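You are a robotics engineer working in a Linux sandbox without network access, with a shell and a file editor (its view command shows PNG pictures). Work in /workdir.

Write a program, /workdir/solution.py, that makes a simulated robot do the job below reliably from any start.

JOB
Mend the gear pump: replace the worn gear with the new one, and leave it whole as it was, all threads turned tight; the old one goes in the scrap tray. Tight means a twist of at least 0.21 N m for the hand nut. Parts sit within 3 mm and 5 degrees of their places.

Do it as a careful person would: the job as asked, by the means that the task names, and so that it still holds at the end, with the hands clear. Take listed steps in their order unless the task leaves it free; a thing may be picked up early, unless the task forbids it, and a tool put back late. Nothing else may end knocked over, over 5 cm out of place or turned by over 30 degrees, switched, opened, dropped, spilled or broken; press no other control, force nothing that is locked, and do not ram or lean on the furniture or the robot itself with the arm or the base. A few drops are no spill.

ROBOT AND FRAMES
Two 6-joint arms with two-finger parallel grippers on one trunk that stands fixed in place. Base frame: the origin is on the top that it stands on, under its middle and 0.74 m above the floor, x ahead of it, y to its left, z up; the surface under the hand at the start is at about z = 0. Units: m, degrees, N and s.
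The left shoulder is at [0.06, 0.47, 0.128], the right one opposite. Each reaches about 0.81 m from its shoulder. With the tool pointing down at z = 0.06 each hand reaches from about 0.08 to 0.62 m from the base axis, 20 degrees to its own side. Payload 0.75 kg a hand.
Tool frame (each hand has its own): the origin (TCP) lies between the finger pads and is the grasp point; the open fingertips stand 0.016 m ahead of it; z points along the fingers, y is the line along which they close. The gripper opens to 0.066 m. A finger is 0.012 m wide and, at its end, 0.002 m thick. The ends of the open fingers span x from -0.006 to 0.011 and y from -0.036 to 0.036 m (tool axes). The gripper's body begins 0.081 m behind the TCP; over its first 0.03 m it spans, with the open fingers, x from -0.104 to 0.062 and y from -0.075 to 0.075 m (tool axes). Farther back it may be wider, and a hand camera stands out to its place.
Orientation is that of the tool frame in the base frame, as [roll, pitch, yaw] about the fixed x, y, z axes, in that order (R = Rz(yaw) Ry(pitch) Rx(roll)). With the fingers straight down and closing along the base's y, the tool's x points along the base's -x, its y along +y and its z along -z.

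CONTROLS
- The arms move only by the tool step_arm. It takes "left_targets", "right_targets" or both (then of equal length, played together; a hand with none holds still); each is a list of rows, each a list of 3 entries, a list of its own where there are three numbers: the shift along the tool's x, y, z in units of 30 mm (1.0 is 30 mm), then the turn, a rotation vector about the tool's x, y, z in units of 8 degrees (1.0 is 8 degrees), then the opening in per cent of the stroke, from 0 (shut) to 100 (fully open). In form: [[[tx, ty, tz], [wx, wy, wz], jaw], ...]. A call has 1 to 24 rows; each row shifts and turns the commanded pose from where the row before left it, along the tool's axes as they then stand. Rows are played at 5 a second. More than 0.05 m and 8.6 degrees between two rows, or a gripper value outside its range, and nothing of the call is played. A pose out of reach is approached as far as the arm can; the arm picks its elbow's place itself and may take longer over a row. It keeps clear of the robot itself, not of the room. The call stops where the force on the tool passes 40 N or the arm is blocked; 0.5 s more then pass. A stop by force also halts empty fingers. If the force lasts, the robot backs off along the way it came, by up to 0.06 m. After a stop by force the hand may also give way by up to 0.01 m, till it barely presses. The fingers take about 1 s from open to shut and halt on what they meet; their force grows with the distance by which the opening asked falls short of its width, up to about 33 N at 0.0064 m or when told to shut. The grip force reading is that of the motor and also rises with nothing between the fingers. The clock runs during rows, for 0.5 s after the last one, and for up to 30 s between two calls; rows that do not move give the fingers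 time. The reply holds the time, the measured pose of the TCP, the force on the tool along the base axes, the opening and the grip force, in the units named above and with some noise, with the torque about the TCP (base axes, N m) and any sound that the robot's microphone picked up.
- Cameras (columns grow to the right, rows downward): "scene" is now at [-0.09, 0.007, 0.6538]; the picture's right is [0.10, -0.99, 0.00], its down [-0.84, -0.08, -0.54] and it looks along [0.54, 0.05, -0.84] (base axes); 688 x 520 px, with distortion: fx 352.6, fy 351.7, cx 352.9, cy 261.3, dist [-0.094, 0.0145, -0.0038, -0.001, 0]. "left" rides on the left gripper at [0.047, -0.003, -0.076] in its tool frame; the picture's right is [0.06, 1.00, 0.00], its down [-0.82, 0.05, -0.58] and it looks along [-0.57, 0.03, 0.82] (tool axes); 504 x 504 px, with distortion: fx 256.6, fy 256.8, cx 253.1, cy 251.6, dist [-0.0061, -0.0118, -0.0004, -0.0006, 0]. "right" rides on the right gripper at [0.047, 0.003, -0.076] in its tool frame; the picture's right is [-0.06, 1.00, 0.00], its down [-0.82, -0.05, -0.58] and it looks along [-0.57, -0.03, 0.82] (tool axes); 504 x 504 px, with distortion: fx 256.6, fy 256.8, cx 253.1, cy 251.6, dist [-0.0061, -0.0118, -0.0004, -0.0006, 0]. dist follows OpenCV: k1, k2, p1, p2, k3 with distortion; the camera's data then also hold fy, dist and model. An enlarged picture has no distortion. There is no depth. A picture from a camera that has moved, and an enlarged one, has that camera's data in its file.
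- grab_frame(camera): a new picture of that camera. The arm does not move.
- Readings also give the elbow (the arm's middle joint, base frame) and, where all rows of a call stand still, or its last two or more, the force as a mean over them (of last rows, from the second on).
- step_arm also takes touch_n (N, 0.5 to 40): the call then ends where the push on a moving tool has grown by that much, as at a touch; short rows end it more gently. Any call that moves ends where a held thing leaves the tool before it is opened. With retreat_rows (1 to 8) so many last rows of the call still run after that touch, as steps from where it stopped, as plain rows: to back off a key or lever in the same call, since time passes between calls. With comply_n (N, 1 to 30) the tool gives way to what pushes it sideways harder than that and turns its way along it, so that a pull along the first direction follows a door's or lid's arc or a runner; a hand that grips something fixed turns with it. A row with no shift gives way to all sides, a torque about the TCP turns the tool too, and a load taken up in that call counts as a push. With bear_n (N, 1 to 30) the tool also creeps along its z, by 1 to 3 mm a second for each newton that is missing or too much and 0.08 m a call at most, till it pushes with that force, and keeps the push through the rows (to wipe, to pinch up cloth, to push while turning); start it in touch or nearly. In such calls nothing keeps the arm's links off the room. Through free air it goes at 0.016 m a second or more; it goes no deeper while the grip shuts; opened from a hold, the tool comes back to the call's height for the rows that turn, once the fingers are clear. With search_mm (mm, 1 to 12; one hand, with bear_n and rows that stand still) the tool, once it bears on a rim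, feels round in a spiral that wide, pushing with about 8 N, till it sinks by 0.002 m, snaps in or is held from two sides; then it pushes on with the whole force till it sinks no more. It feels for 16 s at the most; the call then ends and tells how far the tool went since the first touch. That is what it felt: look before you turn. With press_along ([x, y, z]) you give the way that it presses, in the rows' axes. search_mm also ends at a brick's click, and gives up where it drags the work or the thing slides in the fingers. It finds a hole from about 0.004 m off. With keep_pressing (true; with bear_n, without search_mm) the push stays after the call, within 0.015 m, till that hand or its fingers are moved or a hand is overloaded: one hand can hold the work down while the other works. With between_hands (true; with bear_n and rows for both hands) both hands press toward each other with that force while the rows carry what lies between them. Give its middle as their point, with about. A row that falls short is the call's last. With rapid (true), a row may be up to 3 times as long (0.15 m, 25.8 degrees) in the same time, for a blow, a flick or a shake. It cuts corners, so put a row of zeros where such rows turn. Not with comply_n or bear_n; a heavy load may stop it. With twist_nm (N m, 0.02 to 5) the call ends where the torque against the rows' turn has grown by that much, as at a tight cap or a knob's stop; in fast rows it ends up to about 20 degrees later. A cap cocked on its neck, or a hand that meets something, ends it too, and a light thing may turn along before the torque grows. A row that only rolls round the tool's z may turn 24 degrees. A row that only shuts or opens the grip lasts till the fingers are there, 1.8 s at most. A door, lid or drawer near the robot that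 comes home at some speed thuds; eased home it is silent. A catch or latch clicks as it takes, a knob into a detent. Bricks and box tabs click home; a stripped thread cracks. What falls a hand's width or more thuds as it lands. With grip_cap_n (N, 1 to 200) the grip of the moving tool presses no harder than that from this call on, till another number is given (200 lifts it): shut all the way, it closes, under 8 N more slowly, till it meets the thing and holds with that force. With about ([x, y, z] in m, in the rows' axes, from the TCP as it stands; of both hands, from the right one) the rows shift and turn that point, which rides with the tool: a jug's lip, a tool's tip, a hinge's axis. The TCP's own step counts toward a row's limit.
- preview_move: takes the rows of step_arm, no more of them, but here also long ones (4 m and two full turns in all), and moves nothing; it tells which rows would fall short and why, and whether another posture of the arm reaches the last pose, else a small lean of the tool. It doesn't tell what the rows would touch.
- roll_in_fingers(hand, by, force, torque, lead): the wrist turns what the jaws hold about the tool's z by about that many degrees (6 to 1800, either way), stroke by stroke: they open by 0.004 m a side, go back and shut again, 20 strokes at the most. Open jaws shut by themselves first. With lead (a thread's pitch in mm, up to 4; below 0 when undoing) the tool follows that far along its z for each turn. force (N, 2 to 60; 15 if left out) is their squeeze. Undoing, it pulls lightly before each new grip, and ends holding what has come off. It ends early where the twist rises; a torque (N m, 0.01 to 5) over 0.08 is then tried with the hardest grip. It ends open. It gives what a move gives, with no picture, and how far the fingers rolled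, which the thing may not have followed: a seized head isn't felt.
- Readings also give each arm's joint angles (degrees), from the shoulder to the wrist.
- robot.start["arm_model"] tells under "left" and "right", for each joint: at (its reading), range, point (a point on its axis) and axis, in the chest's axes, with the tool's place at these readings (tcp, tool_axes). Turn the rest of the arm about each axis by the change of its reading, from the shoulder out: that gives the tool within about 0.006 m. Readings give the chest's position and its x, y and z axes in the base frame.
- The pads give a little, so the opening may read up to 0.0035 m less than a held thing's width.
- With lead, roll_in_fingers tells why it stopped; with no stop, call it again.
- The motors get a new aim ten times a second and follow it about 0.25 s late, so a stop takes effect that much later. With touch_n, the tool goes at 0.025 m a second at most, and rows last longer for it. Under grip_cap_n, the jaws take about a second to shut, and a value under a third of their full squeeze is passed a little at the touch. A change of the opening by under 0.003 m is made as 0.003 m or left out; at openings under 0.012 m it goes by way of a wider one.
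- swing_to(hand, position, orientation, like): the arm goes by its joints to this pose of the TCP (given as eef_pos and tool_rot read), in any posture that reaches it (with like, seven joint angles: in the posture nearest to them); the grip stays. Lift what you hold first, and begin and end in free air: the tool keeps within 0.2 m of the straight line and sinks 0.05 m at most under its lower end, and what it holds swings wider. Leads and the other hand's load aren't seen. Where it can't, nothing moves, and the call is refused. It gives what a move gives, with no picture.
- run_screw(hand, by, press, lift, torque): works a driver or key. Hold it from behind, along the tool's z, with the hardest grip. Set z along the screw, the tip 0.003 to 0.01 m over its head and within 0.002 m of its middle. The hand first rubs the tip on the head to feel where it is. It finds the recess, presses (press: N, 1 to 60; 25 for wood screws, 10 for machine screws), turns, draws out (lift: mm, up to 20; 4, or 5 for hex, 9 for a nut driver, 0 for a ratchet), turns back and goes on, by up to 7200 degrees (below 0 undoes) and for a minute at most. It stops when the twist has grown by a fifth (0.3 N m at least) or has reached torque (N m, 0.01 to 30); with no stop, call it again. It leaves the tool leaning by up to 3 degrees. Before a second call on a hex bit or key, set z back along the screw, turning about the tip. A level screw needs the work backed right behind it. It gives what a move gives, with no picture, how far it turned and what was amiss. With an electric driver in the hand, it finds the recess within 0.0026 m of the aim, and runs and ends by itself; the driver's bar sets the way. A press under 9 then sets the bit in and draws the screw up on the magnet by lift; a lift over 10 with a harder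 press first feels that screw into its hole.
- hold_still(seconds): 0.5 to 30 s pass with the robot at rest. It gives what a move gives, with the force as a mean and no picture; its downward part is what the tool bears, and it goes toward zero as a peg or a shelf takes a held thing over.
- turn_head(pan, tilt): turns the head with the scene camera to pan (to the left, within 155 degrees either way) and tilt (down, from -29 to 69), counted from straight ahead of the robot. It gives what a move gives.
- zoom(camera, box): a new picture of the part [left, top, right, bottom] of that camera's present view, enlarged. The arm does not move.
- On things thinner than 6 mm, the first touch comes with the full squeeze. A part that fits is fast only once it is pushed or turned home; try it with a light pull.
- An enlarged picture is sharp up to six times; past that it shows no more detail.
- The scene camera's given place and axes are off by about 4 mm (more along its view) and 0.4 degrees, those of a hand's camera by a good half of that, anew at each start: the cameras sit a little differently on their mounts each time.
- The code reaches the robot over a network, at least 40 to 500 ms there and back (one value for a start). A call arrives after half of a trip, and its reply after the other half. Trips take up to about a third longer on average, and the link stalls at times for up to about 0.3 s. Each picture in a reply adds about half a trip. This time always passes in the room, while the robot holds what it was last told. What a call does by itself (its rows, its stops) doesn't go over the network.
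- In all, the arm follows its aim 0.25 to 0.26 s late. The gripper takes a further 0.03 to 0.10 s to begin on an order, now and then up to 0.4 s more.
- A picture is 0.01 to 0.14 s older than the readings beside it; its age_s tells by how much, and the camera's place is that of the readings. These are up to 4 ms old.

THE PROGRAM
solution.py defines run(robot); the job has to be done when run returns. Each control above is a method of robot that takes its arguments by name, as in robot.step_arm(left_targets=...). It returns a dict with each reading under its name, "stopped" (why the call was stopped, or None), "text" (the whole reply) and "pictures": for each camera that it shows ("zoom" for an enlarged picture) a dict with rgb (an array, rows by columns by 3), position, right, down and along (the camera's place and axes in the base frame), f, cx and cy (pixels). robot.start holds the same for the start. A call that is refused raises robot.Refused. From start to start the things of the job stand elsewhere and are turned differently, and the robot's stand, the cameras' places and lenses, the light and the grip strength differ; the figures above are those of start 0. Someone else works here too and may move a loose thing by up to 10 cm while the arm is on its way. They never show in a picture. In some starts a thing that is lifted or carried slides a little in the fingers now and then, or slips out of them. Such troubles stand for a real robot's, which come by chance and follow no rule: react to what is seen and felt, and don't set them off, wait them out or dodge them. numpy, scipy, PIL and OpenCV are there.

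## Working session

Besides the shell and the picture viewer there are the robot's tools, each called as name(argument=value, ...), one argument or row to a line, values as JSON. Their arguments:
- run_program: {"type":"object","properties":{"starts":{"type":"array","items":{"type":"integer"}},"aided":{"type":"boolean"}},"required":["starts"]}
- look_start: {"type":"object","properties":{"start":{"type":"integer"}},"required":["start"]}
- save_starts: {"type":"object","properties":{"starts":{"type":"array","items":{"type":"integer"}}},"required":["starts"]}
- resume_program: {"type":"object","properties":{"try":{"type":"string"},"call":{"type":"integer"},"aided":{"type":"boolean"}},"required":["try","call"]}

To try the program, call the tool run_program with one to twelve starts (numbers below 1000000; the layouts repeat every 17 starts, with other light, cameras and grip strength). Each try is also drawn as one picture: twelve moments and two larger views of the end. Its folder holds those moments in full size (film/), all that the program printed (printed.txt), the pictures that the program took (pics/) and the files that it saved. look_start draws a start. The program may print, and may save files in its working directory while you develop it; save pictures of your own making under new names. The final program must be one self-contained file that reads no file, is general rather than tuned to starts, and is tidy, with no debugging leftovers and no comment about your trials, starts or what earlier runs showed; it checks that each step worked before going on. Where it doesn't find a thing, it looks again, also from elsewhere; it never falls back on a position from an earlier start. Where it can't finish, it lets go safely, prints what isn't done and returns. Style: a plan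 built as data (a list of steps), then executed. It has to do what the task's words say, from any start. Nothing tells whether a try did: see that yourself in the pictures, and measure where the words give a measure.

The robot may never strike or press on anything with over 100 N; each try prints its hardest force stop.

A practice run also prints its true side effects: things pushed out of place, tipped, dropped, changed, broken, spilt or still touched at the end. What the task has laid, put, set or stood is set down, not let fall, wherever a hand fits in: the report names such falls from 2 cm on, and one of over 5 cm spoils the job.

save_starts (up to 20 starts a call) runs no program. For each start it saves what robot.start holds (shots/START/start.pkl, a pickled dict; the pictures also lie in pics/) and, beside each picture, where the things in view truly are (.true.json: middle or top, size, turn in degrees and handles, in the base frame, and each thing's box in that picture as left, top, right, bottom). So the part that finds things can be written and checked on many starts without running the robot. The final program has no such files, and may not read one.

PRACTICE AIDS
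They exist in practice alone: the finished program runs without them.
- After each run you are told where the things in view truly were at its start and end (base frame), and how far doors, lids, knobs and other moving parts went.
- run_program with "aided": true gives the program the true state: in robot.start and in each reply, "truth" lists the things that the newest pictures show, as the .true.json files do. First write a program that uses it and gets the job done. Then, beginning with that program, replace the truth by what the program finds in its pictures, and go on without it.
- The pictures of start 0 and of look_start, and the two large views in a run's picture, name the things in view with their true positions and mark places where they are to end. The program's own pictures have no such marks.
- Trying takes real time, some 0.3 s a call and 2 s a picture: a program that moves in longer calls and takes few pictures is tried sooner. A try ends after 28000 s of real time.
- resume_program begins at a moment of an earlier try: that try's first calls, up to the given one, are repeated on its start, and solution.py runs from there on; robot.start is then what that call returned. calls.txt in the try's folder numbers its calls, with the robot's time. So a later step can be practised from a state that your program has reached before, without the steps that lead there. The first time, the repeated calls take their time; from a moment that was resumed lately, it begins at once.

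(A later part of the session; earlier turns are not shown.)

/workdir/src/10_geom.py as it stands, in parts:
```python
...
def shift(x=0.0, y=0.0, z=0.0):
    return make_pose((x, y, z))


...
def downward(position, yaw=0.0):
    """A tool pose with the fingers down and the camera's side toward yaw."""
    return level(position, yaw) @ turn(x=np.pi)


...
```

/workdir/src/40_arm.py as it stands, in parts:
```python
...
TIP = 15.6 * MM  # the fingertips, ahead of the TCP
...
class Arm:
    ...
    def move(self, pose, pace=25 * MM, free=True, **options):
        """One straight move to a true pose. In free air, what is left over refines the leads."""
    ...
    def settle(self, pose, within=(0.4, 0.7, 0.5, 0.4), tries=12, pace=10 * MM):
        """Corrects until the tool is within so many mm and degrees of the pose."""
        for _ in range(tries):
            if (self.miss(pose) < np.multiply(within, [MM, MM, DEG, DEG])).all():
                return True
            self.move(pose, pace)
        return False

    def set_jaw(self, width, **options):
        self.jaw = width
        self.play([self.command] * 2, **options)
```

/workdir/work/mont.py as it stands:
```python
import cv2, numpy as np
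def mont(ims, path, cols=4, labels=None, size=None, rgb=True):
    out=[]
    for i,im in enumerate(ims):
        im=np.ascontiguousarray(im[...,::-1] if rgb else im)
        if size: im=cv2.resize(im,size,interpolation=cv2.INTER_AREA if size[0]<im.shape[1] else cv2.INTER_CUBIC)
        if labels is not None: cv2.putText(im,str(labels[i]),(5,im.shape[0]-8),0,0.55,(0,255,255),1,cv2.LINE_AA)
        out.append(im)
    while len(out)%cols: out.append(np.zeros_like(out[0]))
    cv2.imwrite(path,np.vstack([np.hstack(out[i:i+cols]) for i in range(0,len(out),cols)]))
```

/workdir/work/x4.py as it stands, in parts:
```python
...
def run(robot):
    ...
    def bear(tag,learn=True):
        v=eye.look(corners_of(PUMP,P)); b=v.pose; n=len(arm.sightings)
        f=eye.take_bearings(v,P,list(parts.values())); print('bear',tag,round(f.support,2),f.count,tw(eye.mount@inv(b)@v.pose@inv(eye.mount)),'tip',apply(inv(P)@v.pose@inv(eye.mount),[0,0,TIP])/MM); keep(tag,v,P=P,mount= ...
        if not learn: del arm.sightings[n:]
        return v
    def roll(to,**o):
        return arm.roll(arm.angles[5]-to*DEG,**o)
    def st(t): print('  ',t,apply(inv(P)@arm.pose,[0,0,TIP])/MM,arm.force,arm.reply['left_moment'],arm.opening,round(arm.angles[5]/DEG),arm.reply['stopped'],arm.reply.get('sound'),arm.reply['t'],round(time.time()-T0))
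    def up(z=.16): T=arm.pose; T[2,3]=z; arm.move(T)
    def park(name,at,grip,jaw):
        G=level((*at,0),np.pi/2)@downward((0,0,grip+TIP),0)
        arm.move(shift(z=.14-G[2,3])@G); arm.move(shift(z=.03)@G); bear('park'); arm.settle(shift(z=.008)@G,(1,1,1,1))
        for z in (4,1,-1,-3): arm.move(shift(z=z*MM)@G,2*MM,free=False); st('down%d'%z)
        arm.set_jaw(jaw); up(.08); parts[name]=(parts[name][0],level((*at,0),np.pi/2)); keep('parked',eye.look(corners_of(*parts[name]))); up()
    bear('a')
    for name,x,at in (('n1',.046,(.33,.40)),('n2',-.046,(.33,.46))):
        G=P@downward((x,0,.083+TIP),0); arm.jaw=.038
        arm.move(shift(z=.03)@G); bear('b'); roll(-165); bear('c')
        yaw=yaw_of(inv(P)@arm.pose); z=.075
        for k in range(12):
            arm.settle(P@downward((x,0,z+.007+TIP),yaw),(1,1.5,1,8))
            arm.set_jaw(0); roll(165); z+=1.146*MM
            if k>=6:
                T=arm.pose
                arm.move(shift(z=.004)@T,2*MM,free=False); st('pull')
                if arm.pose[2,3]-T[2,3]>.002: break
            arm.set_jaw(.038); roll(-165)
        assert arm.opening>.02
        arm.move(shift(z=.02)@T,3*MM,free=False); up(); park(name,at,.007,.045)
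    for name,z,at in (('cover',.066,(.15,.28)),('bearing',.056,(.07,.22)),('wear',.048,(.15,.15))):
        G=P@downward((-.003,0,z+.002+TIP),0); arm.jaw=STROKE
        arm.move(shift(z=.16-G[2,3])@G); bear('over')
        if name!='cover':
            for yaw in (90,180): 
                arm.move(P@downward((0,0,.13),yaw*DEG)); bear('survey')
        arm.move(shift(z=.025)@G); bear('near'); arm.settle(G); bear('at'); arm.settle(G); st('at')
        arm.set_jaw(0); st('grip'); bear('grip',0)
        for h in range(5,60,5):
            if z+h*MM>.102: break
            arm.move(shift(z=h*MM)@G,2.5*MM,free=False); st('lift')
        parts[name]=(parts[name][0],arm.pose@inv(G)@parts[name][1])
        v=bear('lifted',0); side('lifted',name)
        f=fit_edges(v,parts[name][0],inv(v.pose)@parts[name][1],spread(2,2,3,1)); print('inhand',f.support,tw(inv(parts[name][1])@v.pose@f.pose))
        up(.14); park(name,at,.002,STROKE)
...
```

```bash
cd /workdir; cat runs/011_start3/calls.log
```

```text
1 step_arm  rows 9 d [-14.05 -68.11 172.63] w [-0.01 -0.08 -0.1 ] jaw 66.0
      t 2.4 (3) F [ 1.3 -0.3  6.9] M [ 0.28  0.14 -0.02] open 66.0 grip 0.0 q [ 44.6 -14.1 110.4   0.1  83.9  44.4]
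2 step_arm  rows 6 d [ 0.21  0.57 40.21] w [-0.04 -0.14 -0.04] jaw 66.0
      t 4.3 (6) F [ 1.4 -0.8  7.5] M [0.19 0.35 0.  ] open 66.0 grip 0.0 q [ 44.9 -13.3 117.5  -0.2  75.4  44.8]
3 zoom {'camera': 'left', 'box': [39, 54, 464, 479]}
4 grab_frame {'camera': 'left'}
5 zoom {'camera': 'left', 'box': [123, 21, 363, 261]}
6 step_arm  rows 4 d [0. 0. 0.] w [-0.   -0.   90.38] jaw 38.0
      t 6.9 (13) F [-2.2  3.1  1.3] M [ 0.16  0.09 -0.06] open 38.0 grip 0.0 q [ 44.9 -12.7 117.6  -0.1  75.3 -44.7] tip [  5.61   0.07 141.99] yaw 1.1 tilt [1.04 2.32]
7 step_arm  rows 4 d [43.58  0.48 23.6 ] w [-3.48 -1.64  0.61] jaw 38.0
      t 8.3 (15) F [ 8.3 -8.9  3.1] M [0.16 0.31 0.08] open 38.0 grip 0.0 q [ 38.7 -18.  127.8  -1.   67.6 -51.7] tip [ 46.06  -1.38 115.75] yaw 0.0 tilt [-0.22 -0.36]
8 zoom {'camera': 'left', 'box': [116, 74, 382, 339]}
9 step_arm  rows 5 d [0. 0. 0.] w [  0.    0.  113.3] jaw 38.0
      t 10.3 (19) F [ 6.9 -4.8  1.8] M [0.09 0.33 0.05] open 38.0 grip 0.0 q [  38.4  -18.2  128.1   -1.2   67.2 -164.5] tip [ 47.09  -2.55 114.43] yaw -112.4 tilt [-0.28 -0.47]
10 zoom {'camera': 'left', 'box': [172, 0, 491, 319]}
11 step_arm  rows 5 d [-4.1   3.56 38.22] w [-0.11 -1.6  -0.31] jaw 38.0
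      t 12.2 (28) F [ 1.9  0.7 23. ] M [ 0.03  0.45 -0.08] open 37.6 grip 0.1 q [  39.2  -16.1  132.    -0.9   61.  -164.6] tip [43.81 -0.07 86.38] yaw -113.2 tilt [-0.51 -0.51]
12 step_arm  rows 1 d [ 0.45 -3.09  1.09] w [ 0.43 -0.03  0.34] jaw 38.0
      t 13.1 (47) F [-3.5  0.9 26.9] M [-0.08  0.59 -0.04] open 37.6 grip 0.1 q [  39.1  -16.1  132.    -0.9   60.9 -164.7] tip [43.92 -0.08 86.27] yaw -113.3 tilt [-0.51 -0.51]
13 step_arm  rows 1 d [-0.29 -0.66  1.05] w [ 0.06 -0.13 -0.04] jaw 38.0
      t 14.0 (68) F [-2.4 -1.  28.8] M [-0.03  0.61 -0.12] open 38.0 grip 0.0 q [  39.   -16.2  132.1   -0.7   60.8 -165.2] tip [44.05 -0.29 86.28] yaw -113.6 tilt [-0.67 -0.55]
14 step_arm  rows 1 d [-0.68 -0.85  0.94] w [ 0.19 -0.25 -0.44] jaw 38.0
      t 14.8 (88) F [-3.  -0.6 30.5] M [-0.17  0.61 -0.18] open 38.0 grip 0.0 q [  39.   -16.2  132.1   -0.7   60.8 -165.2] tip [44.15 -0.29 86.18] yaw -113.6 tilt [-0.67 -0.55]
15 step_arm  rows 1 d [-0.58 -0.49  0.89] w [ 0.14 -0.21 -0.09] jaw 38.0
      t 15.7 (109) F [-6.9  1.2 30.3] M [-0.41  0.4  -0.27] open 38.0 grip 0.2 q [  38.9  -16.2  132.1   -0.7   60.7 -165.2] tip [44.26 -0.3  86.17] yaw -113.6 tilt [-0.67 -0.55]
16 step_arm  rows 1 d [-0.37 -0.36  0.85] w [ 0.11 -0.15 -0.08] jaw 38.0
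      t 16.6 (129) F [-3.5 -2.2 36.2] M [-0.26  0.6  -0.29] open 38.3 grip 0.7 q [  38.9  -16.2  132.2   -0.7   60.7 -165.2] tip [44.25 -0.28 86.18] yaw -113.5 tilt [-0.67 -0.55]
17 step_arm  rows 1 d [-0.23 -0.5   0.86] w [ 0.11 -0.13 -0.1 ] jaw 38.0
      t 17.5 (148) F [-8.   2.1 33.3] M [-0.62  0.32 -0.28] open 38.3 grip 0.4 q [  38.9  -16.2  132.2   -0.7   60.7 -165.2] tip [44.23 -0.27 86.07] yaw -113.5 tilt [-0.76 -0.51]
18 step_arm  rows 1 d [-0.84  0.06  0.68] w [ 0.17 -0.27  0.08] jaw 38.0
      t 18.3 (167) F [-5.1 -1.8 38.8] M [-0.33  0.73 -0.31] open 38.3 grip 0.8 q [  38.9  -16.2  132.2   -0.7   60.7 -165.2] tip [44.23 -0.27 86.07] yaw -113.5 tilt [-0.76 -0.51]
19 step_arm  rows 1 d [-0.25 -0.46  0.8 ] w [ 0.14 -0.13 -0.07] jaw 38.0
      t 19.2 (188) F [-10.3   4.2  33.2] M [-0.94  0.14 -0.26] open 38.3 grip 0.7 q [  38.9  -16.2  132.2   -0.7   60.7 -165.2] tip [44.22 -0.29 86.07] yaw -113.5 tilt [-0.8 -0.6]
20 step_arm  rows 1 d [ 0.47 -0.49 -0.64] w [ 0.16 -0.16 -0.11] jaw 38.0
      t 20.1 (208) F [-8.5  1.1 33.8] M [-0.81  0.28 -0.21] open 38.3 grip 1.5 q [  38.9  -16.2  132.2   -0.7   60.7 -165.2] tip [44.73 -0.37 86.47] yaw -113.5 tilt [-0.76 -0.51]
21 step_arm  rows 1 d [-0.08  0.86  1.95] w [0.02 0.26 0.2 ] jaw 38.0
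      t 21.2 (234) F [-4.5  1.8 -0.4] M [-0.18 -0.23 -0.03] open 38.0 grip 0.1 q [  38.8  -16.3  132.1   -0.6   60.7 -165.3] tip [44.49 -0.49 86.76] yaw -113.5 tilt [-0.89 -0.57]
      STOP stopped in row 1 (left hand): the force on the tool passed its limit at 40 N (the readings are from after the stop); the commanded pose is now the measured one
```

```bash
cd /workdir
python3 - <<'E'
s=open('work/x4.py').read()
s=s.replace("""G=P@downward((x,0,.083+TIP),0); arm.jaw=.038
        arm.move(shift(z=.03)@G); bear('b'); roll(-165); bear('c')
""","""G=P@downward((x,0,.084+TIP),0); arm.jaw=.035
        arm.move(shift(z=.03)@G); bear('b'); arm.settle(shift(z=.013)@G,(1,1.5,1,8)); arm.settle(G,(.7,1,1,8),4); roll(-165)
""")
s=s.replace("arm.settle(P@downward((x,0,z+.007+TIP),yaw),(1,1.5,1,8))","arm.settle(P@downward((x,0,z+.009+TIP),yaw),(1.5,1.5,1,8),2)")
s=s.replace("arm.set_jaw(.038); roll(-165)","arm.set_jaw(.035); roll(-165)")
s=s.replace("park(name,at,.007,.045)","park(name,at,.009,.045)")
s=s.replace("arm.settle(G); bear('at'); arm.settle(G); st('at')","arm.settle(G,tries=4); bear('at'); arm.settle(G,tries=3); st('at')")
open('work/x4.py','w').write(s)
E
./mk x4
```

```text
720 solution.py
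```

run_program(
  starts=[3],
  aided=true,
)

```text
start 3: the program ran to its end; ended at 377 s after 267 calls; force stops 0; side effects: none; picture: runs/012_start3/film.png
truly, at the start (base frame, m): new gear middle [0.355, 0.317, 0.025], turned 89.0 degrees; wear plate middle [0.26, 0.272, 0.052], turned -90.0 degrees; bearing plate middle [0.26, 0.272, 0.061], turned -90.0 degrees; pump cover middle [0.26, 0.272, 0.077], turned -90.0 degrees; hand nut middle [0.26, 0.318, 0.084], turned -90.0 degrees; hand nut middle [0.26, 0.226, 0.084], turned -90.0 degrees; scrap tray top [0.357, 0.085, 0.004], turned -101.0 degrees; stirrer gland middle [0.262, -0.669, 0.077], turned -90.0 degrees; stem thermometer middle [0.2, -0.669, 0.049], turned -90.0 degrees; leaflet middle [0.539, -0.308, 0.133], turned -90.0 degrees; leaflet middle [0.556, 0.274, 0.133], turned -93.0 degrees
truly, at the end (base frame, m): drive gear middle [0.26, 0.287, 0.04], turned -90.0 degrees; new gear middle [0.355, 0.317, 0.025], turned 89.0 degrees; wear plate middle [0.15, 0.155, 0.004], turned -90.0 degrees; bearing plate middle [0.072, 0.226, 0.005], turned -90.0 degrees; pump cover middle [0.151, 0.283, 0.011], turned -90.0 degrees; hand nut middle [0.332, 0.395, 0.009], turned -165.0 degrees; hand nut middle [0.332, 0.457, 0.009], turned -145.0 degrees; worn gear middle [0.26, 0.256, 0.04], turned -72.0 degrees; scrap tray top [0.357, 0.085, 0.004], turned -101.0 degrees; scrap tray middle [0.357, 0.085, 0.018], turned -101.0 degrees; leaflet middle [0.556, 0.274, 0.133], turned -93.0 degrees; stirrer gland middle [0.262, -0.669, 0.077], turned -90.0 degrees; stem thermometer middle [0.2, -0.669, 0.049], turned -90.0 degrees; leaflet middle [0.539, -0.308, 0.133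], turned -90.0 degrees; centring ring middle [0.226, -0.052, 0.007], turned -90.0 degrees; centring ring middle [0.298, -0.052, 0.007], turned -90.0 degrees
0.036, 0.034, 0.05]
   TRUTH new gear [0.355, 0.317, 0.025] 89.0 0 [0.0, 0.05] [0.036, 0.034, 0.05]
   TRUTH worn gear [0.26, 0.256, 0.04] -72.0 0 [0.015, 0.065] [0.036, 0.034, 0.05]
bear open 0.99 353 [ 0.11  0.21 -0.06 -0.01 -0.05 -0.04] tip [  0.5    1.92 103.46]
   TRUTH drive gear [0.26, 0.287, 0.04] -90.0 0 [0.015, 0.065] [0.036, 0.034, 0.05]
   TRUTH new gear [0.355, 0.317, 0.025] 89.0 0 [0.0, 0.05] [0.036, 0.034, 0.05]
   TRUTH worn gear [0.26, 0.256, 0.04] -72.0 0 [0.015, 0.065] [0.036, 0.034, 0.05]
bear open 0.9 305 [-0.65  0.91  0.3   0.01  0.46  0.03] tip [-0.45 30.78 93.62]
   TRUTH drive gear [0.26, 0.287, 0.04] -90.0 0 [0.015, 0.065] [0.036, 0.034, 0.05]
   TRUTH new gear [0.355, 0.317, 0.025] 89.0 0 [0.0, 0.05] [0.036, 0.034, 0.05]
   TRUTH worn gear [0.26, 0.256, 0.04] -72.0 0 [0.015, 0.065] [0.036, 0.034, 0.05]
bear open 0.96 447 [ 0.3  -0.08  0.01  0.01 -0.02  0.02] tip [  0.16  -1.91 105.39]
   TRUTH drive gear [0.26, 0.287, 0.04] -90.0 0 [0.015, 0.065] [0.036, 0.034, 0.05]
   TRUTH new gear [0.355, 0.317, 0.025] 89.0 0 [0.0, 0.05] [0.036, 0.034, 0.05]
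   TRUTH worn gear [0.26, 0.256, 0.04] -72.0 0 [0.015, 0.065] [0.036, 0.034, 0.05]
bear open 0.97 347 [-0.35 -0.87 -0.33  0.18  0.1   0.03] tip [  0.54   0.21 105.41]
   TRUTH drive gear [0.26, 0.287, 0.04] -90.0 0 [0.015, 0.065] [0.036, 0.034, 0.05]
   TRUTH new gear [0.355, 0.317, 0.025] 89.0 0 [0.0, 0.05] [0.036, 0.034, 0.05]
   TRUTH worn gear [0.26, 0.256, 0.04] -72.0 0 [0.015, 0.065] [0.036, 0.034, 0.05]
bear open 0.91 418 [-0.75 -0.56  1.75  0.8   0.05 -0.02] tip [ 51.79   1.42 102.79]
   TRUTH drive gear [0.26, 0.287, 0.04] -90.0 0 [0.015, 0.065] [0.036, 0.034, 0.05]
   TRUTH new gear [0.355, 0.317, 0.025] 89.0 0 [0.0, 0.05] [0.036, 0.034, 0.05]
   TRUTH worn gear [0.26, 0.256, 0.04] -72.0 0 [0.015, 0.065] [0.036, 0.034, 0.05]
   TRUTH drive gear [0.26, 0.287, 0.04] -90.0 0 [0.015, 0.065] [0.036, 0.034, 0.05]
   TRUTH new gear [0.355, 0.317, 0.025] 89.0 0 [0.0, 0.05] [0.036, 0.034, 0.05]
   TRUTH wear plate [0.15, 0.155, 0.004] -90.0 0 [0.0, 0.008] [0.114, 0.048, 0.008]
   TRUTH bearing plate [0.072, 0.226, 0.005] -90.0 0 [0.0, 0.01] [0.114, 0.051, 0.01]
   TRUTH pump cover [0.151, 0.283, 0.011] -90.0 0 [0.0, 0.021] [0.114, 0.054, 0.021]
   TRUTH hand nut [0.332, 0.395, 0.009] -165.0 0 [0.0, 0.017] [0.03, 0.03, 0.017]
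   TRUTH hand nut [0.332, 0.457, 0.009] -145.0 0 [0.0, 0.017] [0.03, 0.03, 0.017]
   TRUTH worn gear [0.26, 0.256, 0.04] -72.0 0 [0.015, 0.065] [0.036, 0.034, 0.05]
```

```bash
cd /workdir; grep -v "TRUTH.*gear" runs/012_start3/printed.txt | cut -c1-200
```

```text
/workdir/runs/012_start3 True
calib True [ 46.2   -2.16 -75.76]
first 0.9361233480176211 [-7.99 -4.95 -0.39 -2.19  0.88 -0.71]
bear a 0.99 246 [-0.09 -0.1  -0.02  0.01  0.11  0.02] tip [  5.44   0.44 143.9 ]
bear b 0.94 258 [-0.64  0.31  0.73  0.37 -0.06 -0.02] tip [ 45.71  -1.88 115.42]
   pull [46.78 -0.04 95.71] [ 0.7 -0.4 -9.6] [-0.21, -0.32, -0.04] 0.0281 165 None None 82.4 230
bear park 0.83 129 [-0.44  0.94 -1.81 -0.97 -0.14 -0.01] tip [126.44 -70.23  40.57]
   down4 [128.   -69.78  12.16] [ 1.9 -1.1  5.8] [0.05, 0.33, 0.01] 0.0281 -74 None None 95.8 273
   down1 [127.82 -70.25  11.44] [-3.8  1.6 13.5] [0.01, 0.45, 0.01] 0.0281 -74 None None 97.1 277
   down-1 [127.45 -71.14  11.1 ] [ 1.3  1.5 16.8] [-0.02, 0.5, 0.02] 0.0281 -74 None None 98.4 282
   down-3 [127.52 -71.84  10.34] [-1.1  2.5 18.6] [0.1, 0.57, 0.06] 0.0281 -74 None None 99.8 286
bear b 1.0 105 [ 0.57 -1.17 -1.77  0.07  0.17  0.02] tip [-44.64  -0.59 115.47]
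   pull [-45.93  -0.51  95.  ] [ 1.1  1.1 -9.7] [-0.36, -0.18, 0.07] 0.0287 164 None None 181.5 508
bear park 0.82 155 [-3.23  1.1  -1.19 -0.15  0.35  0.08] tip [184.37 -72.88  41.98]
   down4 [187.46 -70.55  12.69] [2.8 0.2 6.6] [-0.02, 0.36, 0.03] 0.0287 -88 None None 195.7 549
   down1 [187.18 -70.57  10.45] [ 4.5  0.7 11.9] [0.02, 0.43, 0.06] 0.0287 -87 None None 197.0 553
   down-1 [187.2  -70.69  10.12] [ 4.7 -1.3 20.5] [0.11, 0.49, 0.01] 0.0287 -87 None None 198.2 557
   down-3 [187.34 -71.47   9.89] [ 2.7 -0.5 24.2] [0.0, 0.73, 0.0] 0.0287 -87 None None 199.7 560
bear over 0.99 253 [ 0.04  0.39  0.31  0.03  0.2  -0.04] tip [ -4.16  -1.13 144.76]
bear near 1.0 142 [ 0.12 -0.25 -0.63  0.07  0.16  0.04] tip [-3.52  0.76 93.42]
bear at 1.0 54 [-0.13 -0.05 -0.04  0.05  0.11  0.08] tip [-3.7   0.05 68.03]
   at [-2.81 -0.31 68.03] [-2.1  3.4 -0.1] [0.33, 0.18, -0.09] 0.0657 -44 None None 214.0 594
   grip [-3.25 -0.2  68.02] [-3.8  3.9  0. ] [0.23, -0.11, -0.01] 0.0538 -44 None None 215.4 614
bear grip 1.0 56 [-0.15 -0.22 -0.1   0.08  0.03  0.01] tip [-3.49 -0.19 68.14]
   lift [-2.44  0.76 70.43] [  0.   -0.9 -14.7] [-0.31, -0.25, 0.02] 0.0538 -44 None None 217.0 632
   lift [-2.32  0.64 75.3 ] [  0.9  -2.  -16. ] [-0.27, -0.32, -0.01] 0.0538 -44 None None 218.6 637
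   lift [-2.57  0.65 80.99] [  2.5  -3.6 -11. ] [0.02, -0.11, 0.01] 0.0538 -44 None None 220.3 642
   lift [-2.18  0.84 85.25] [  1.5  -0.9 -15.3] [-0.29, -0.32, -0.04] 0.0538 -44 None None 221.8 646
   lift [-2.76  0.54 89.4 ] [  0.8  -0.7 -14.7] [-0.21, -0.29, -0.01] 0.0538 -44 None None 223.4 651
   lift [-2.69  0.52 95.16] [  1.1  -2.3 -15.6] [-0.28, -0.38, -0.01] 0.0538 -44 None None 225.1 656
   lift [-2.92  0.02 99.38] [  0.4  -1.6 -14.3] [-0.17, -0.29, -0.02] 0.0538 -44 None None 226.8 660
bear lifted 1.0 22 [-0.  0.  0. -0. -0.  0.] tip [-3.35 -0.06 99.31]
   TRUTH pump cover [0.26, 0.272, 0.107] -90.0 1 [0.096, 0.119] [0.114, 0.054, 0.021]
inhand 0.9 [-0.12 -0.17 -0.16  0.21 -0.08  0.01]
bear park 0.96 75 [ 2.27  0.79  0.26 -0.13  0.29 -0.16] tip [ 10.3  110.86  31.38]
   down4 [  8.17 110.03   5.06] [ 0.1 -1.6  3.1] [0.27, 0.17, 0.03] 0.0538 -24 None None 236.2 692
   down1 [  7.37 109.5    2.29] [ 0.2 -1.6  5.8] [0.45, 0.15, 0.05] 0.0538 -24 None None 237.1 695
   down-1 [  7.13 109.27   2.19] [-1.3  0.4 12. ] [0.46, -0.03, 0.05] 0.0538 -24 None None 237.9 698
   down-3 [  7.13 109.26   2.08] [-3.2  0.5 25. ] [0.69, 0.3, 0.0] 0.0538 -24 None None 239.2 703
bear over 0.99 256 [-0.26  0.06  0.33  0.01  0.01  0.  ] tip [ -5.27   0.64 142.89]
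bear survey 0.99 232 [-0.01 -0.23 -0.08  0.11 -0.01  0.07] tip [ -0.97  -0.92 114.53]
bear survey 0.98 265 [-0.69  0.24 -0.16  0.06 -0.09 -0.04] tip [ -1.3    1.74 115.52]
bear near 1.0 188 [-0.08  0.15  0.09 -0.    0.02  0.  ] tip [-3.76 -0.2  83.55]
bear at 0.97 110 [-0.28 -0.03 -0.01  0.06  0.05  0.03] tip [-3.53 -0.28 58.51]
   at [-3.1   0.17 58.22] [ 5.2 -4.2  3.9] [0.21, 0.06, 0.0] 0.0657 -44 None None 260.9 745
   grip [-3.11  0.18 58.03] [ 1.8 -2.1  4.9] [0.32, 0.28, -0.05] 0.0508 -44 None None 262.3 754
bear grip 0.97 97 [ 0.13 -0.04 -0.12  0.03  0.02  0.01] tip [-3.14  0.12 58.17]
   lift [-2.08  0.78 60.52] [  1.6  -1.5 -16.2] [-0.35, -0.3, -0.02] 0.0508 -44 None None 263.8 770
   lift [-2.27  0.86 63.87] [  2.4   0.  -14.7] [-0.26, -0.33, -0.01] 0.0508 -44 None None 265.5 777
   lift [-2.41  0.4  69.63] [  1.3  -2.4 -13.5] [-0.21, -0.32, -0.12] 0.0508 -44 None None 267.2 784
   lift [-2.08  0.72 74.68] [  2.8  -1.3 -15.5] [-0.35, -0.3, -0.01] 0.0508 -44 None None 268.9 791
   lift [-2.47  0.47 80.82] [  0.5   0.  -15.4] [-0.26, -0.34, -0.05] 0.0508 -44 None None 270.5 797
   lift [-2.02  0.66 84.18] [ -0.2  -0.1 -14.1] [-0.28, -0.3, -0.07] 0.0508 -44 None None 272.0 803
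   lift [-2.15  0.94 88.68] [  0.5  -0.1 -14.3] [-0.22, -0.32, -0.06] 0.0508 -44 None None 273.7 810
   lift [-2.3   0.57 94.34] [  0.8  -2.6 -14. ] [-0.16, -0.2, -0.05] 0.0508 -44 None None 275.3 818
   lift [-2.78  0.83 99.8 ] [  0.8   0.5 -15.3] [-0.31, -0.29, -0.02] 0.0508 -44 None None 277.0 824
bear lifted 1.0 18 [-0.  0.  0. -0. -0. -0.] tip [-3.18  0.75 99.84]
   TRUTH bearing plate [0.259, 0.272, 0.103] -90.0 1 [0.097, 0.109] [0.114, 0.051, 0.01]
inhand 0.7586206896551724 [-0.17 -0.15  0.81 -0.34 -0.17  0.11]
bear park 0.0 0 [-0.  0.  0. -0. -0. -0.] tip [-51.39 188.46  30.9 ]
   down4 [-51.65 188.91   5.7 ] [-0.5 -1.6  4.1] [0.36, -0.08, -0.11] 0.0508 -1 None None 286.3 859
   down1 [-52.14 188.89   2.56] [0.  3.  1.9] [0.33, -0.05, -0.06] 0.0508 -1 None None 287.6 864
   down-1 [-52.52 189.1    1.62] [1.8 1.7 7.9] [0.22, 0.39, 0.08] 0.0508 -1 None None 288.4 867
   down-3 [-52.57 189.2    1.41] [-1.7 -2.8 16.7] [0.67, -0.46, 0.02] 0.0508 -1 None None 289.7 875
bear over 0.98 444 [ 0.19 -0.13  0.06  0.02  0.01 -0.01] tip [ -2.89   1.59 145.1 ]
bear survey 0.99 273 [-0.05  0.33 -0.15 -0.02 -0.   -0.  ] tip [ -2.62  -0.23 115.73]
bear survey 0.96 406 [ 0.08  0.01  0.24 -0.01 -0.   -0.01] tip [  0.16   0.69 113.8 ]
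bear near 0.98 331 [-0.05 -0.   -0.03 -0.   -0.   -0.01] tip [-3.6   0.34 74.88]
bear at 0.98 306 [ 0.1  -0.15  0.08  0.05 -0.01 -0.02] tip [-3.02 -0.76 49.77]
   at [-2.76  1.1  50.21] [ 2.5 -2.1 -3.6] [-0.23, -0.28, -0.04] 0.066 -44 None None 313.6 932
   grip [-2.21  1.3  50.03] [ 1.1 -3.1  0.1] [-0.19, -0.29, -0.05] 0.0479 -44 None None 315.0 938
bear grip 0.98 245 [ 0.1   0.01  0.06 -0.02 -0.01  0.03] tip [-2.54  0.98 50.1 ]
   lift [-3.39 -0.22 54.88] [ -0.4   1.9 -10.8] [-0.22, -0.23, 0.02] 0.0479 -44 None None 316.6 951
   lift [-3.61  0.09 59.45] [ -0.7   1.4 -11.1] [-0.21, -0.24, -0.06] 0.0479 -44 None None 318.0 957
   lift [-3.21  0.09 65.1 ] [ -0.6  -0.3 -11.1] [-0.2, -0.28, -0.02] 0.0479 -44 None None 319.5 963
   lift [-3.23  0.1  69.99] [ -0.5   1.2 -11. ] [-0.18, -0.33, 0.01] 0.0479 -44 None None 320.8 969
   lift [-3.05 -0.39 75.01] [ 2.8  1.  -9.4] [-0.31, -0.16, 0.02] 0.0479 -44 None None 322.2 975
   lift [-3.16 -0.1  79.57] [ -0.9   0.1 -10.6] [-0.22, -0.29, -0.03] 0.0479 -44 None None 323.5 980
   lift [-3.05 -0.41 84.42] [ -0.5   1.6 -11. ] [-0.25, -0.26, 0.02] 0.0479 -44 None None 325.0 986
   lift [-3.12 -0.19 90.37] [ -0.3   0.8 -10.9] [-0.28, -0.25, -0.06] 0.0479 -44 None None 326.4 991
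   lift [-3.1  -0.41 94.59] [ -1.3   1.3 -11.8] [-0.2, -0.33, -0.01] 0.0479 -44 None None 327.7 997
   lift [-4.2  -0.45 99.97] [  0.8   1.2 -10.5] [-0.32, -0.22, -0.01] 0.0479 -44 None None 329.2 1002
bear lifted 1.0 27 [-0.  0.  0. -0. -0.  0.] tip [ -4.24  -0.47 100.01]
   TRUTH wear plate [0.261, 0.27, 0.102] -90.0 0 [0.097, 0.106] [0.114, 0.048, 0.008]
inhand 0.7606177606177607 [-0.33 -0.08  0.68 -0.36 -0.14 -0.03]
bear park 0.32 18 [-0. -0.  0.  0.  0. -0.] tip [-123.21  109.05   32.05]
   down4 [-121.02  109.34    6.81] [-0.2 -2.9  5.2] [0.39, 0.0, -0.03] 0.0479 -15 None None 337.7 1033
   down1 [-121.22  109.22    3.27] [-2.4 10.7  1.2] [0.36, 0.18, 0.05] 0.0479 -15 None None 339.0 1037
   down-1 [-121.86  110.11    1.46] [-1.1  5.4  3.6] [0.37, 0.0, -0.06] 0.0479 -15 None None 340.3 1041
   down-3 [-122.01  109.95    0.42] [ 0.6 -5.7 14.4] [0.64, 0.49, -0.05] 0.0479 -15 None None 341.5 1045
bear open 0.98 458 [ 0.03 -0.05  0.52  0.02 -0.06 -0.  ] tip [  1.56   1.08 102.49]
bear open 0.97 295 [ 0.38 -0.3  -0.39 -0.   -0.07 -0.03] tip [-31.74   0.54  95.85]
bear open 0.99 353 [ 0.11  0.21 -0.06 -0.01 -0.05 -0.04] tip [  0.5    1.92 103.46]
bear open 0.9 305 [-0.65  0.91  0.3   0.01  0.46  0.03] tip [-0.45 30.78 93.62]
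bear open 0.96 447 [ 0.3  -0.08  0.01  0.01 -0.02  0.02] tip [  0.16  -1.91 105.39]
bear open 0.97 347 [-0.35 -0.87 -0.33  0.18  0.1   0.03] tip [  0.54   0.21 105.41]
bear open 0.91 418 [-0.75 -0.56  1.75  0.8   0.05 -0.02] tip [ 51.79   1.42 102.79]
   TRUTH wear plate [0.15, 0.155, 0.004] -90.0 0 [0.0, 0.008] [0.114, 0.048, 0.008]
   TRUTH bearing plate [0.072, 0.226, 0.005] -90.0 0 [0.0, 0.01] [0.114, 0.051, 0.01]
   TRUTH pump cover [0.151, 0.283, 0.011] -90.0 0 [0.0, 0.021] [0.114, 0.054, 0.021]
   TRUTH hand nut [0.332, 0.395, 0.009] -165.0 0 [0.0, 0.017] [0.03, 0.03, 0.017]
   TRUTH hand nut [0.332, 0.457, 0.009] -145.0 0 [0.0, 0.017] [0.03, 0.03, 0.017]
```

View /workdir/runs/012_start3/film.png

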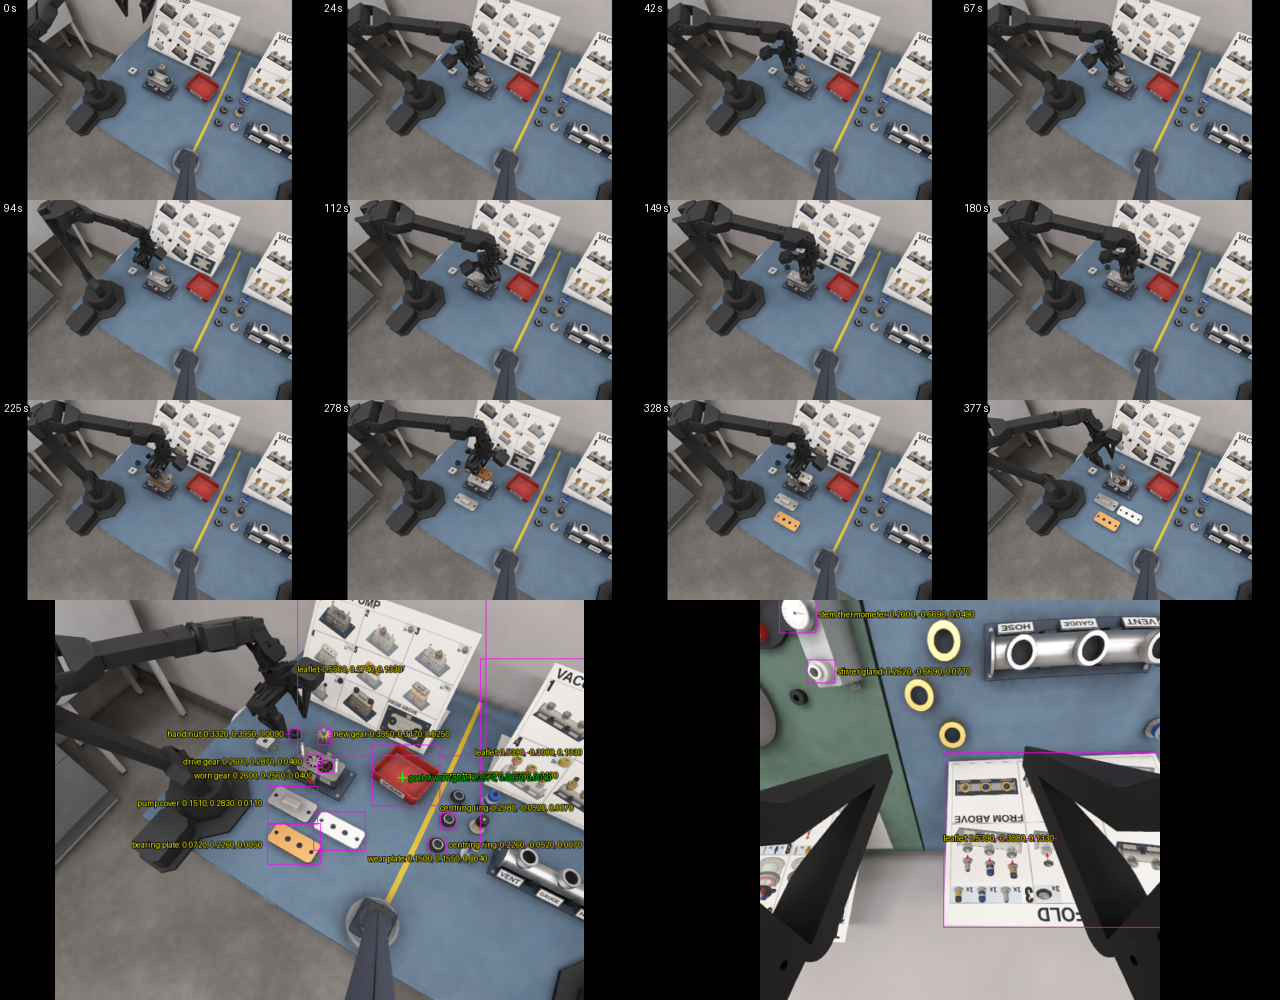

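```bash
cd /workdir; cat work/show.py work/lib.py work/dims.py; python3 work/show.py 3 1 gears; ls -la runs/012_start3/log.pkl
```

```text
from lib import *
# show.py cols scale tags...   (last run, or RUN env)
import os
L=load(os.environ.get('RUN',last())); cols=int(sys.argv[1]); s=float(sys.argv[2]); tags=sys.argv[3:]
if not tags: print([(i,e['tag']) for i,e in enumerate(L)]); sys.exit()
E=[(i,e) for i,e in enumerate(L) if e['tag'] in tags or str(i) in tags]
def sq(im):
    h,w=im.shape[:2]; return im[:,(w-h)//2:(w-h)//2+h]
mont([sq(((e['view'].rgb/255)**.8*255).astype(np.uint8)) for i,e in E],'work/a.png',cols,[f"{i} {e['tag']}" for i,e in E],(int(504*s),int(504*s)))
import glob, sys, pickle
sys.path.insert(0,'/workdir/work')
for f in sorted(glob.glob('/workdir/src/[1-8]*.py')):
    exec(compile(open(f).read(), f, 'exec'))
from mont import mont
np.set_printoptions(precision=2, suppress=True, linewidth=170)
def tw(T):
    t=to_twist(T); return np.r_[t[:3]/MM,t[3:]/DEG]
def draw(view, items, scale=2, others=(), raw=None, gamma=1.0):
    im=view.rgb if raw is None else raw
    im=cv2.resize(((im/255.)**gamma*255).astype(np.uint8),None,fx=scale,fy=scale,interpolation=cv2.INTER_CUBIC)
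    for k,(shape,pose) in enumerate(items):
        p,t,o=visible_edges(shape,pose,others)
        px=view.project(apply(pose,p)); px=px[view.shows(px)]
        for u in (px+0.5)*scale-0.5:
            cv2.circle(im,tuple(np.rint(u*16).astype(int)),16,[(0,255,0),(255,0,255),(255,255,0),(0,255,255),(255,80,0)][k%5],-1,cv2.LINE_AA,4)
    return im
def read_pose(r,h='left'):
    return make_pose(r[h+'_eef_pos'],Rotation.from_euler('xyz',r[h+'_tool_rot'],degrees=True).as_matrix())
def load(d):
    L=pickle.load(open(d+'/log.pkl','rb'))
    for e in L:
        if 'view' in e:
            v=View.__new__(View); v.__dict__.update(e['view']); v.rgb=v.rgb.astype(np.float32); e['view']=v
    return L
def last(k=-1): return sorted(glob.glob('/workdir/runs/*'))[k]
from lib import *
from scipy.spatial import cKDTree
def all_edges(shape,eye):
    f=[(p,t,np.full(len(p),n*100+k)) for n,s in enumerate(shape) for k,(p,t) in enumerate(s.edges(eye))]
    return [np.concatenate(c) for c in zip(*f)]
def fit_dims(obs, par, free, reaches, doubt=spread(30,30,8,8), sig=3.0, verbose=True):
    """obs: list of dict(view, pose, build, others)"""
    par=dict(par)
    for reach in reaches:
        n=len(free); H=np.eye(n)/sig**2; b=np.zeros(n); keep=[]; res=[]
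        for o in obs:
            v,pose=o['view'],o['pose']; shape=o['build'](par); eye=inv(pose)[:3,3]
            P,T,own=visible_edges(shape,pose,o.get('others',()))
            s=v.shows(v.project(apply(pose,P))); P,T,own=P[s],T[s],own[s]
            px,nr=edge_pixels(v,pose,P,T)
            off,st=v.steps_across(px,nr,reach+2); w_=reach*0.6
            lk=st/(st+12)*np.exp(-0.5*(off/w_)**2); k=lk.argmax(1); e=np.arange(len(P)); miss,w=off[e,k],lk[e,k]/w_**2
            tr=lambda to,Q:((v.project(apply(to,Q))-px)*nr).sum(1)
            Jp=np.column_stack([tr(pose@from_twist(r*1e-5),P) for r in np.eye(6)])*1e5
            A,At,Ao=all_edges(shape,eye); oo=Ao[cKDTree(A).query(P)[1]]
            Jd=[]
            for name in free:
                if name=='focal':
                    Jd.append(((px-v.centre)*nr).sum(1)*0.01); continue
                q=dict(par); q[name]+=0.02
                B,Bt,Bo=all_edges(o['build'](q),eye)
                j=cKDTree(np.c_[B,Bo]).query(np.c_[P,oo])[1]
                d=B[j]-P; tt=T+Bt[j]; tt/=np.maximum(norm(tt),1e-9)[:,None]; d-=tt*(d*tt).sum(1)[:,None]
                d[norm(d)>0.05*MM]=0
                Jd.append(tr(pose,P+d)/0.02)
            Jd=np.column_stack(Jd)
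            db=o.get('doubt',doubt); pr=np.diag(db**-2.)
            Hp=Jp.T@(Jp*w[:,None])+pr; Hpd=Jp.T@(Jd*w[:,None]); bp=Jp.T@(w*miss)
            if 'guess' in o: bp-=pr@to_twist(inv(o['guess'])@pose)
            Hi=np.linalg.inv(Hp)
            H+=Jd.T@(Jd*w[:,None])-Hpd.T@Hi@Hpd; b+=Jd.T@(w*miss)-Hpd.T@Hi@bp
            keep.append((Hi,Hpd,bp)); res.append(np.where(w>0,np.abs(miss),9))
        d=np.linalg.solve(H,b)
        for name,x in zip(free,d):
            par[name]=par.get(name,0)+x
            if name=='focal':
                for o in obs: o['view'].focal=o['view'].focal*(1+0.01*x)
        for o,(Hi,Hpd,bp) in zip(obs,keep): o['pose']=o['pose']@from_twist(Hi@(bp-Hpd@d))
    r=np.concatenate(res)
    if verbose: print('median',np.median(r),'in1',(r<1).mean(),{k:round(float(v),2) for k,v in par.items()})
    return par
-rw-r--r-- 1 agent agent 51024058 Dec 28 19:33 runs/012_start3/log.pkl
```

View /workdir/work/a.png

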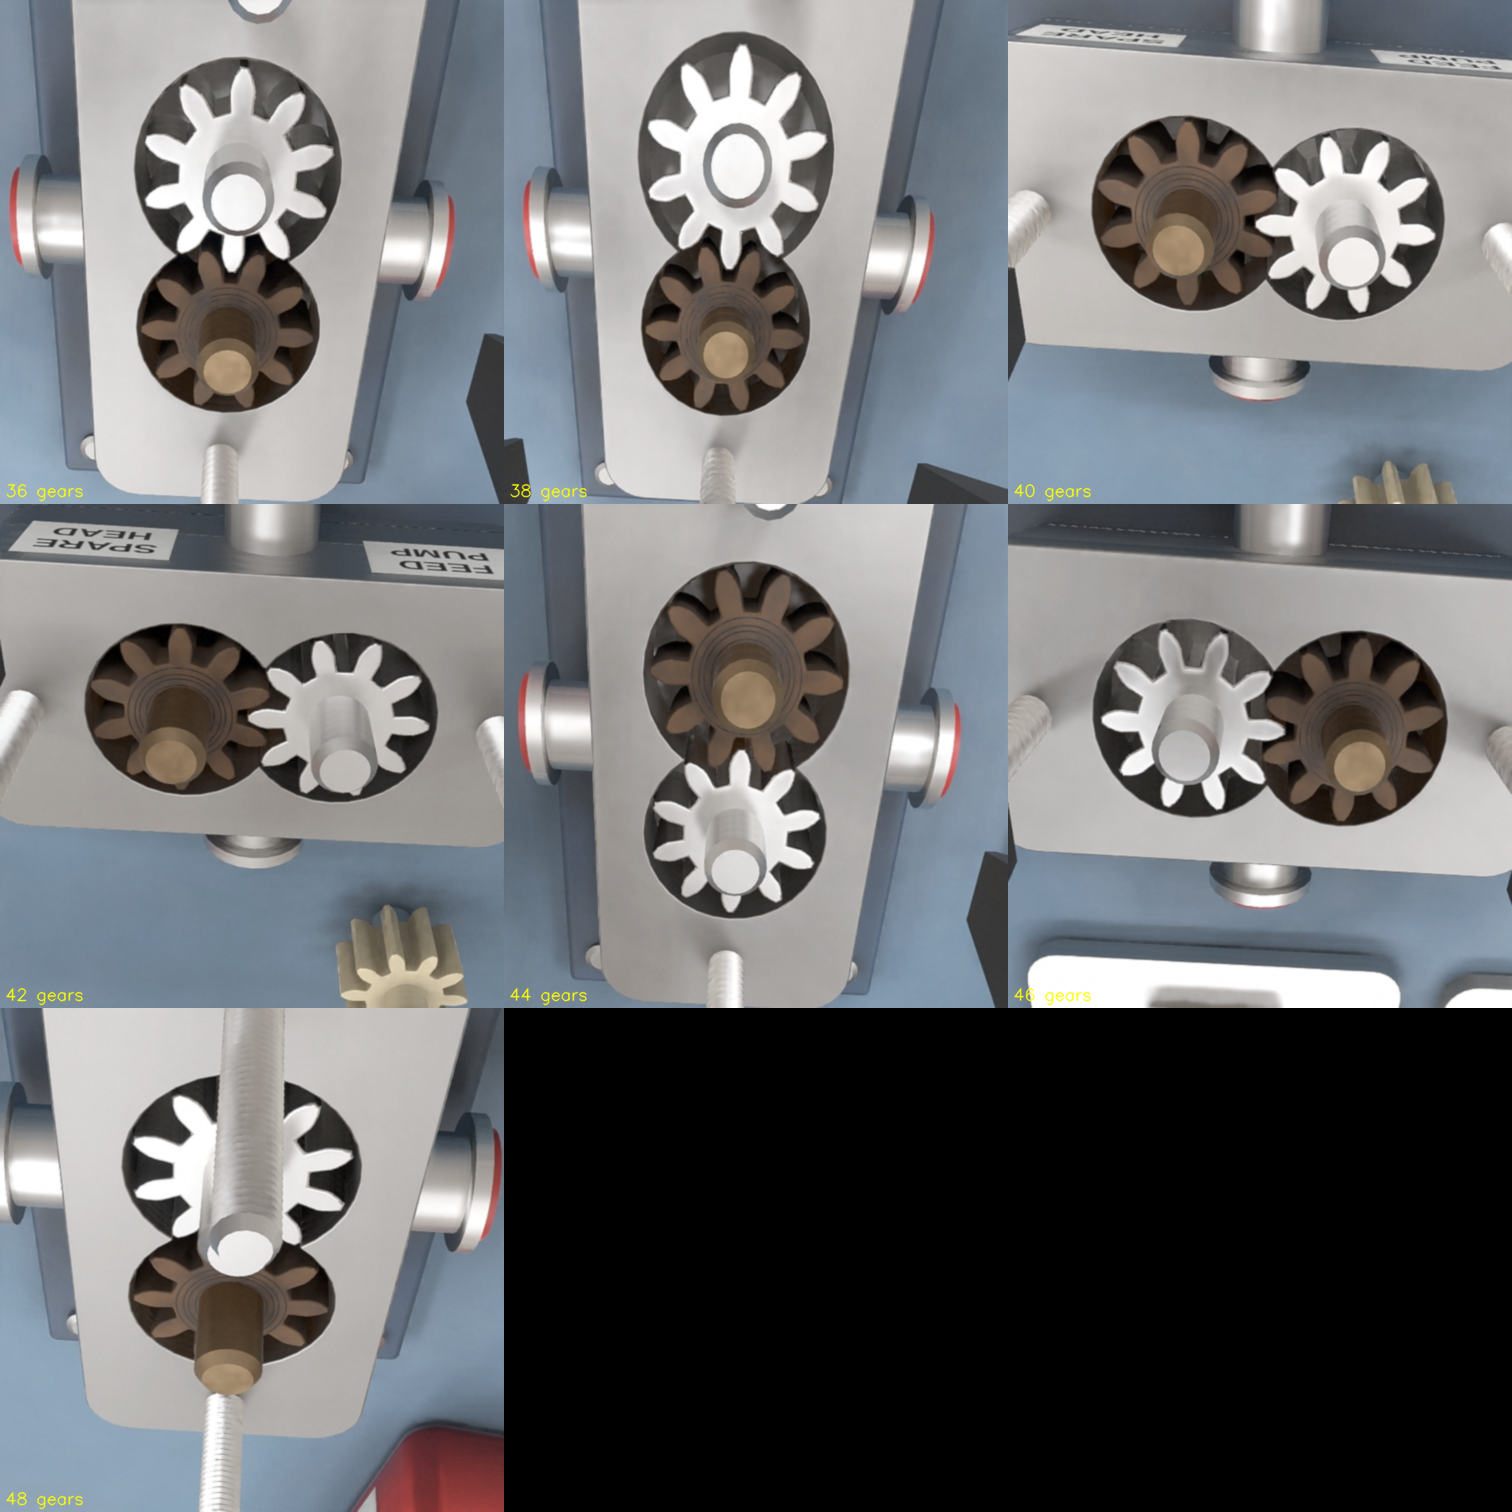

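```bash
cd /workdir; python3 work/show.py 3 1; python3 work/show.py 4 0.8 lifted grip survey
```

```text
[(0, 'a'), (1, 'b'), (2, 'park'), (3, 'parked'), (4, 'b'), (5, 'park'), (6, 'parked'), (7, 'over'), (8, 'near'), (9, 'at'), (10, 'grip'), (11, 'lifted'), (12, 'lifted'), (13, 'park'), (14, 'parked'), (15, 'over'), (16, 'survey'), (17, 'survey'), (18, 'near'), (19, 'at'), (20, 'grip'), (21, 'lifted'), (22, 'lifted'), (23, 'park'), (24, 'parked'), (25, 'over'), (26, 'survey'), (27, 'survey'), (28, 'near'), (29, 'at'), (30, 'grip'), (31, 'lifted'), (32, 'lifted'), (33, 'park'), (34, 'parked'), (35, 'open'), (36, 'gears'), (37, 'open'), (38, 'gears'), (39, 'open'), (40, 'gears'), (41, 'open'), (42, 'gears'), (43, 'open'), (44, 'gears'), (45, 'open'), (46, 'gears'), (47, 'open'), (48, 'gears')]
```

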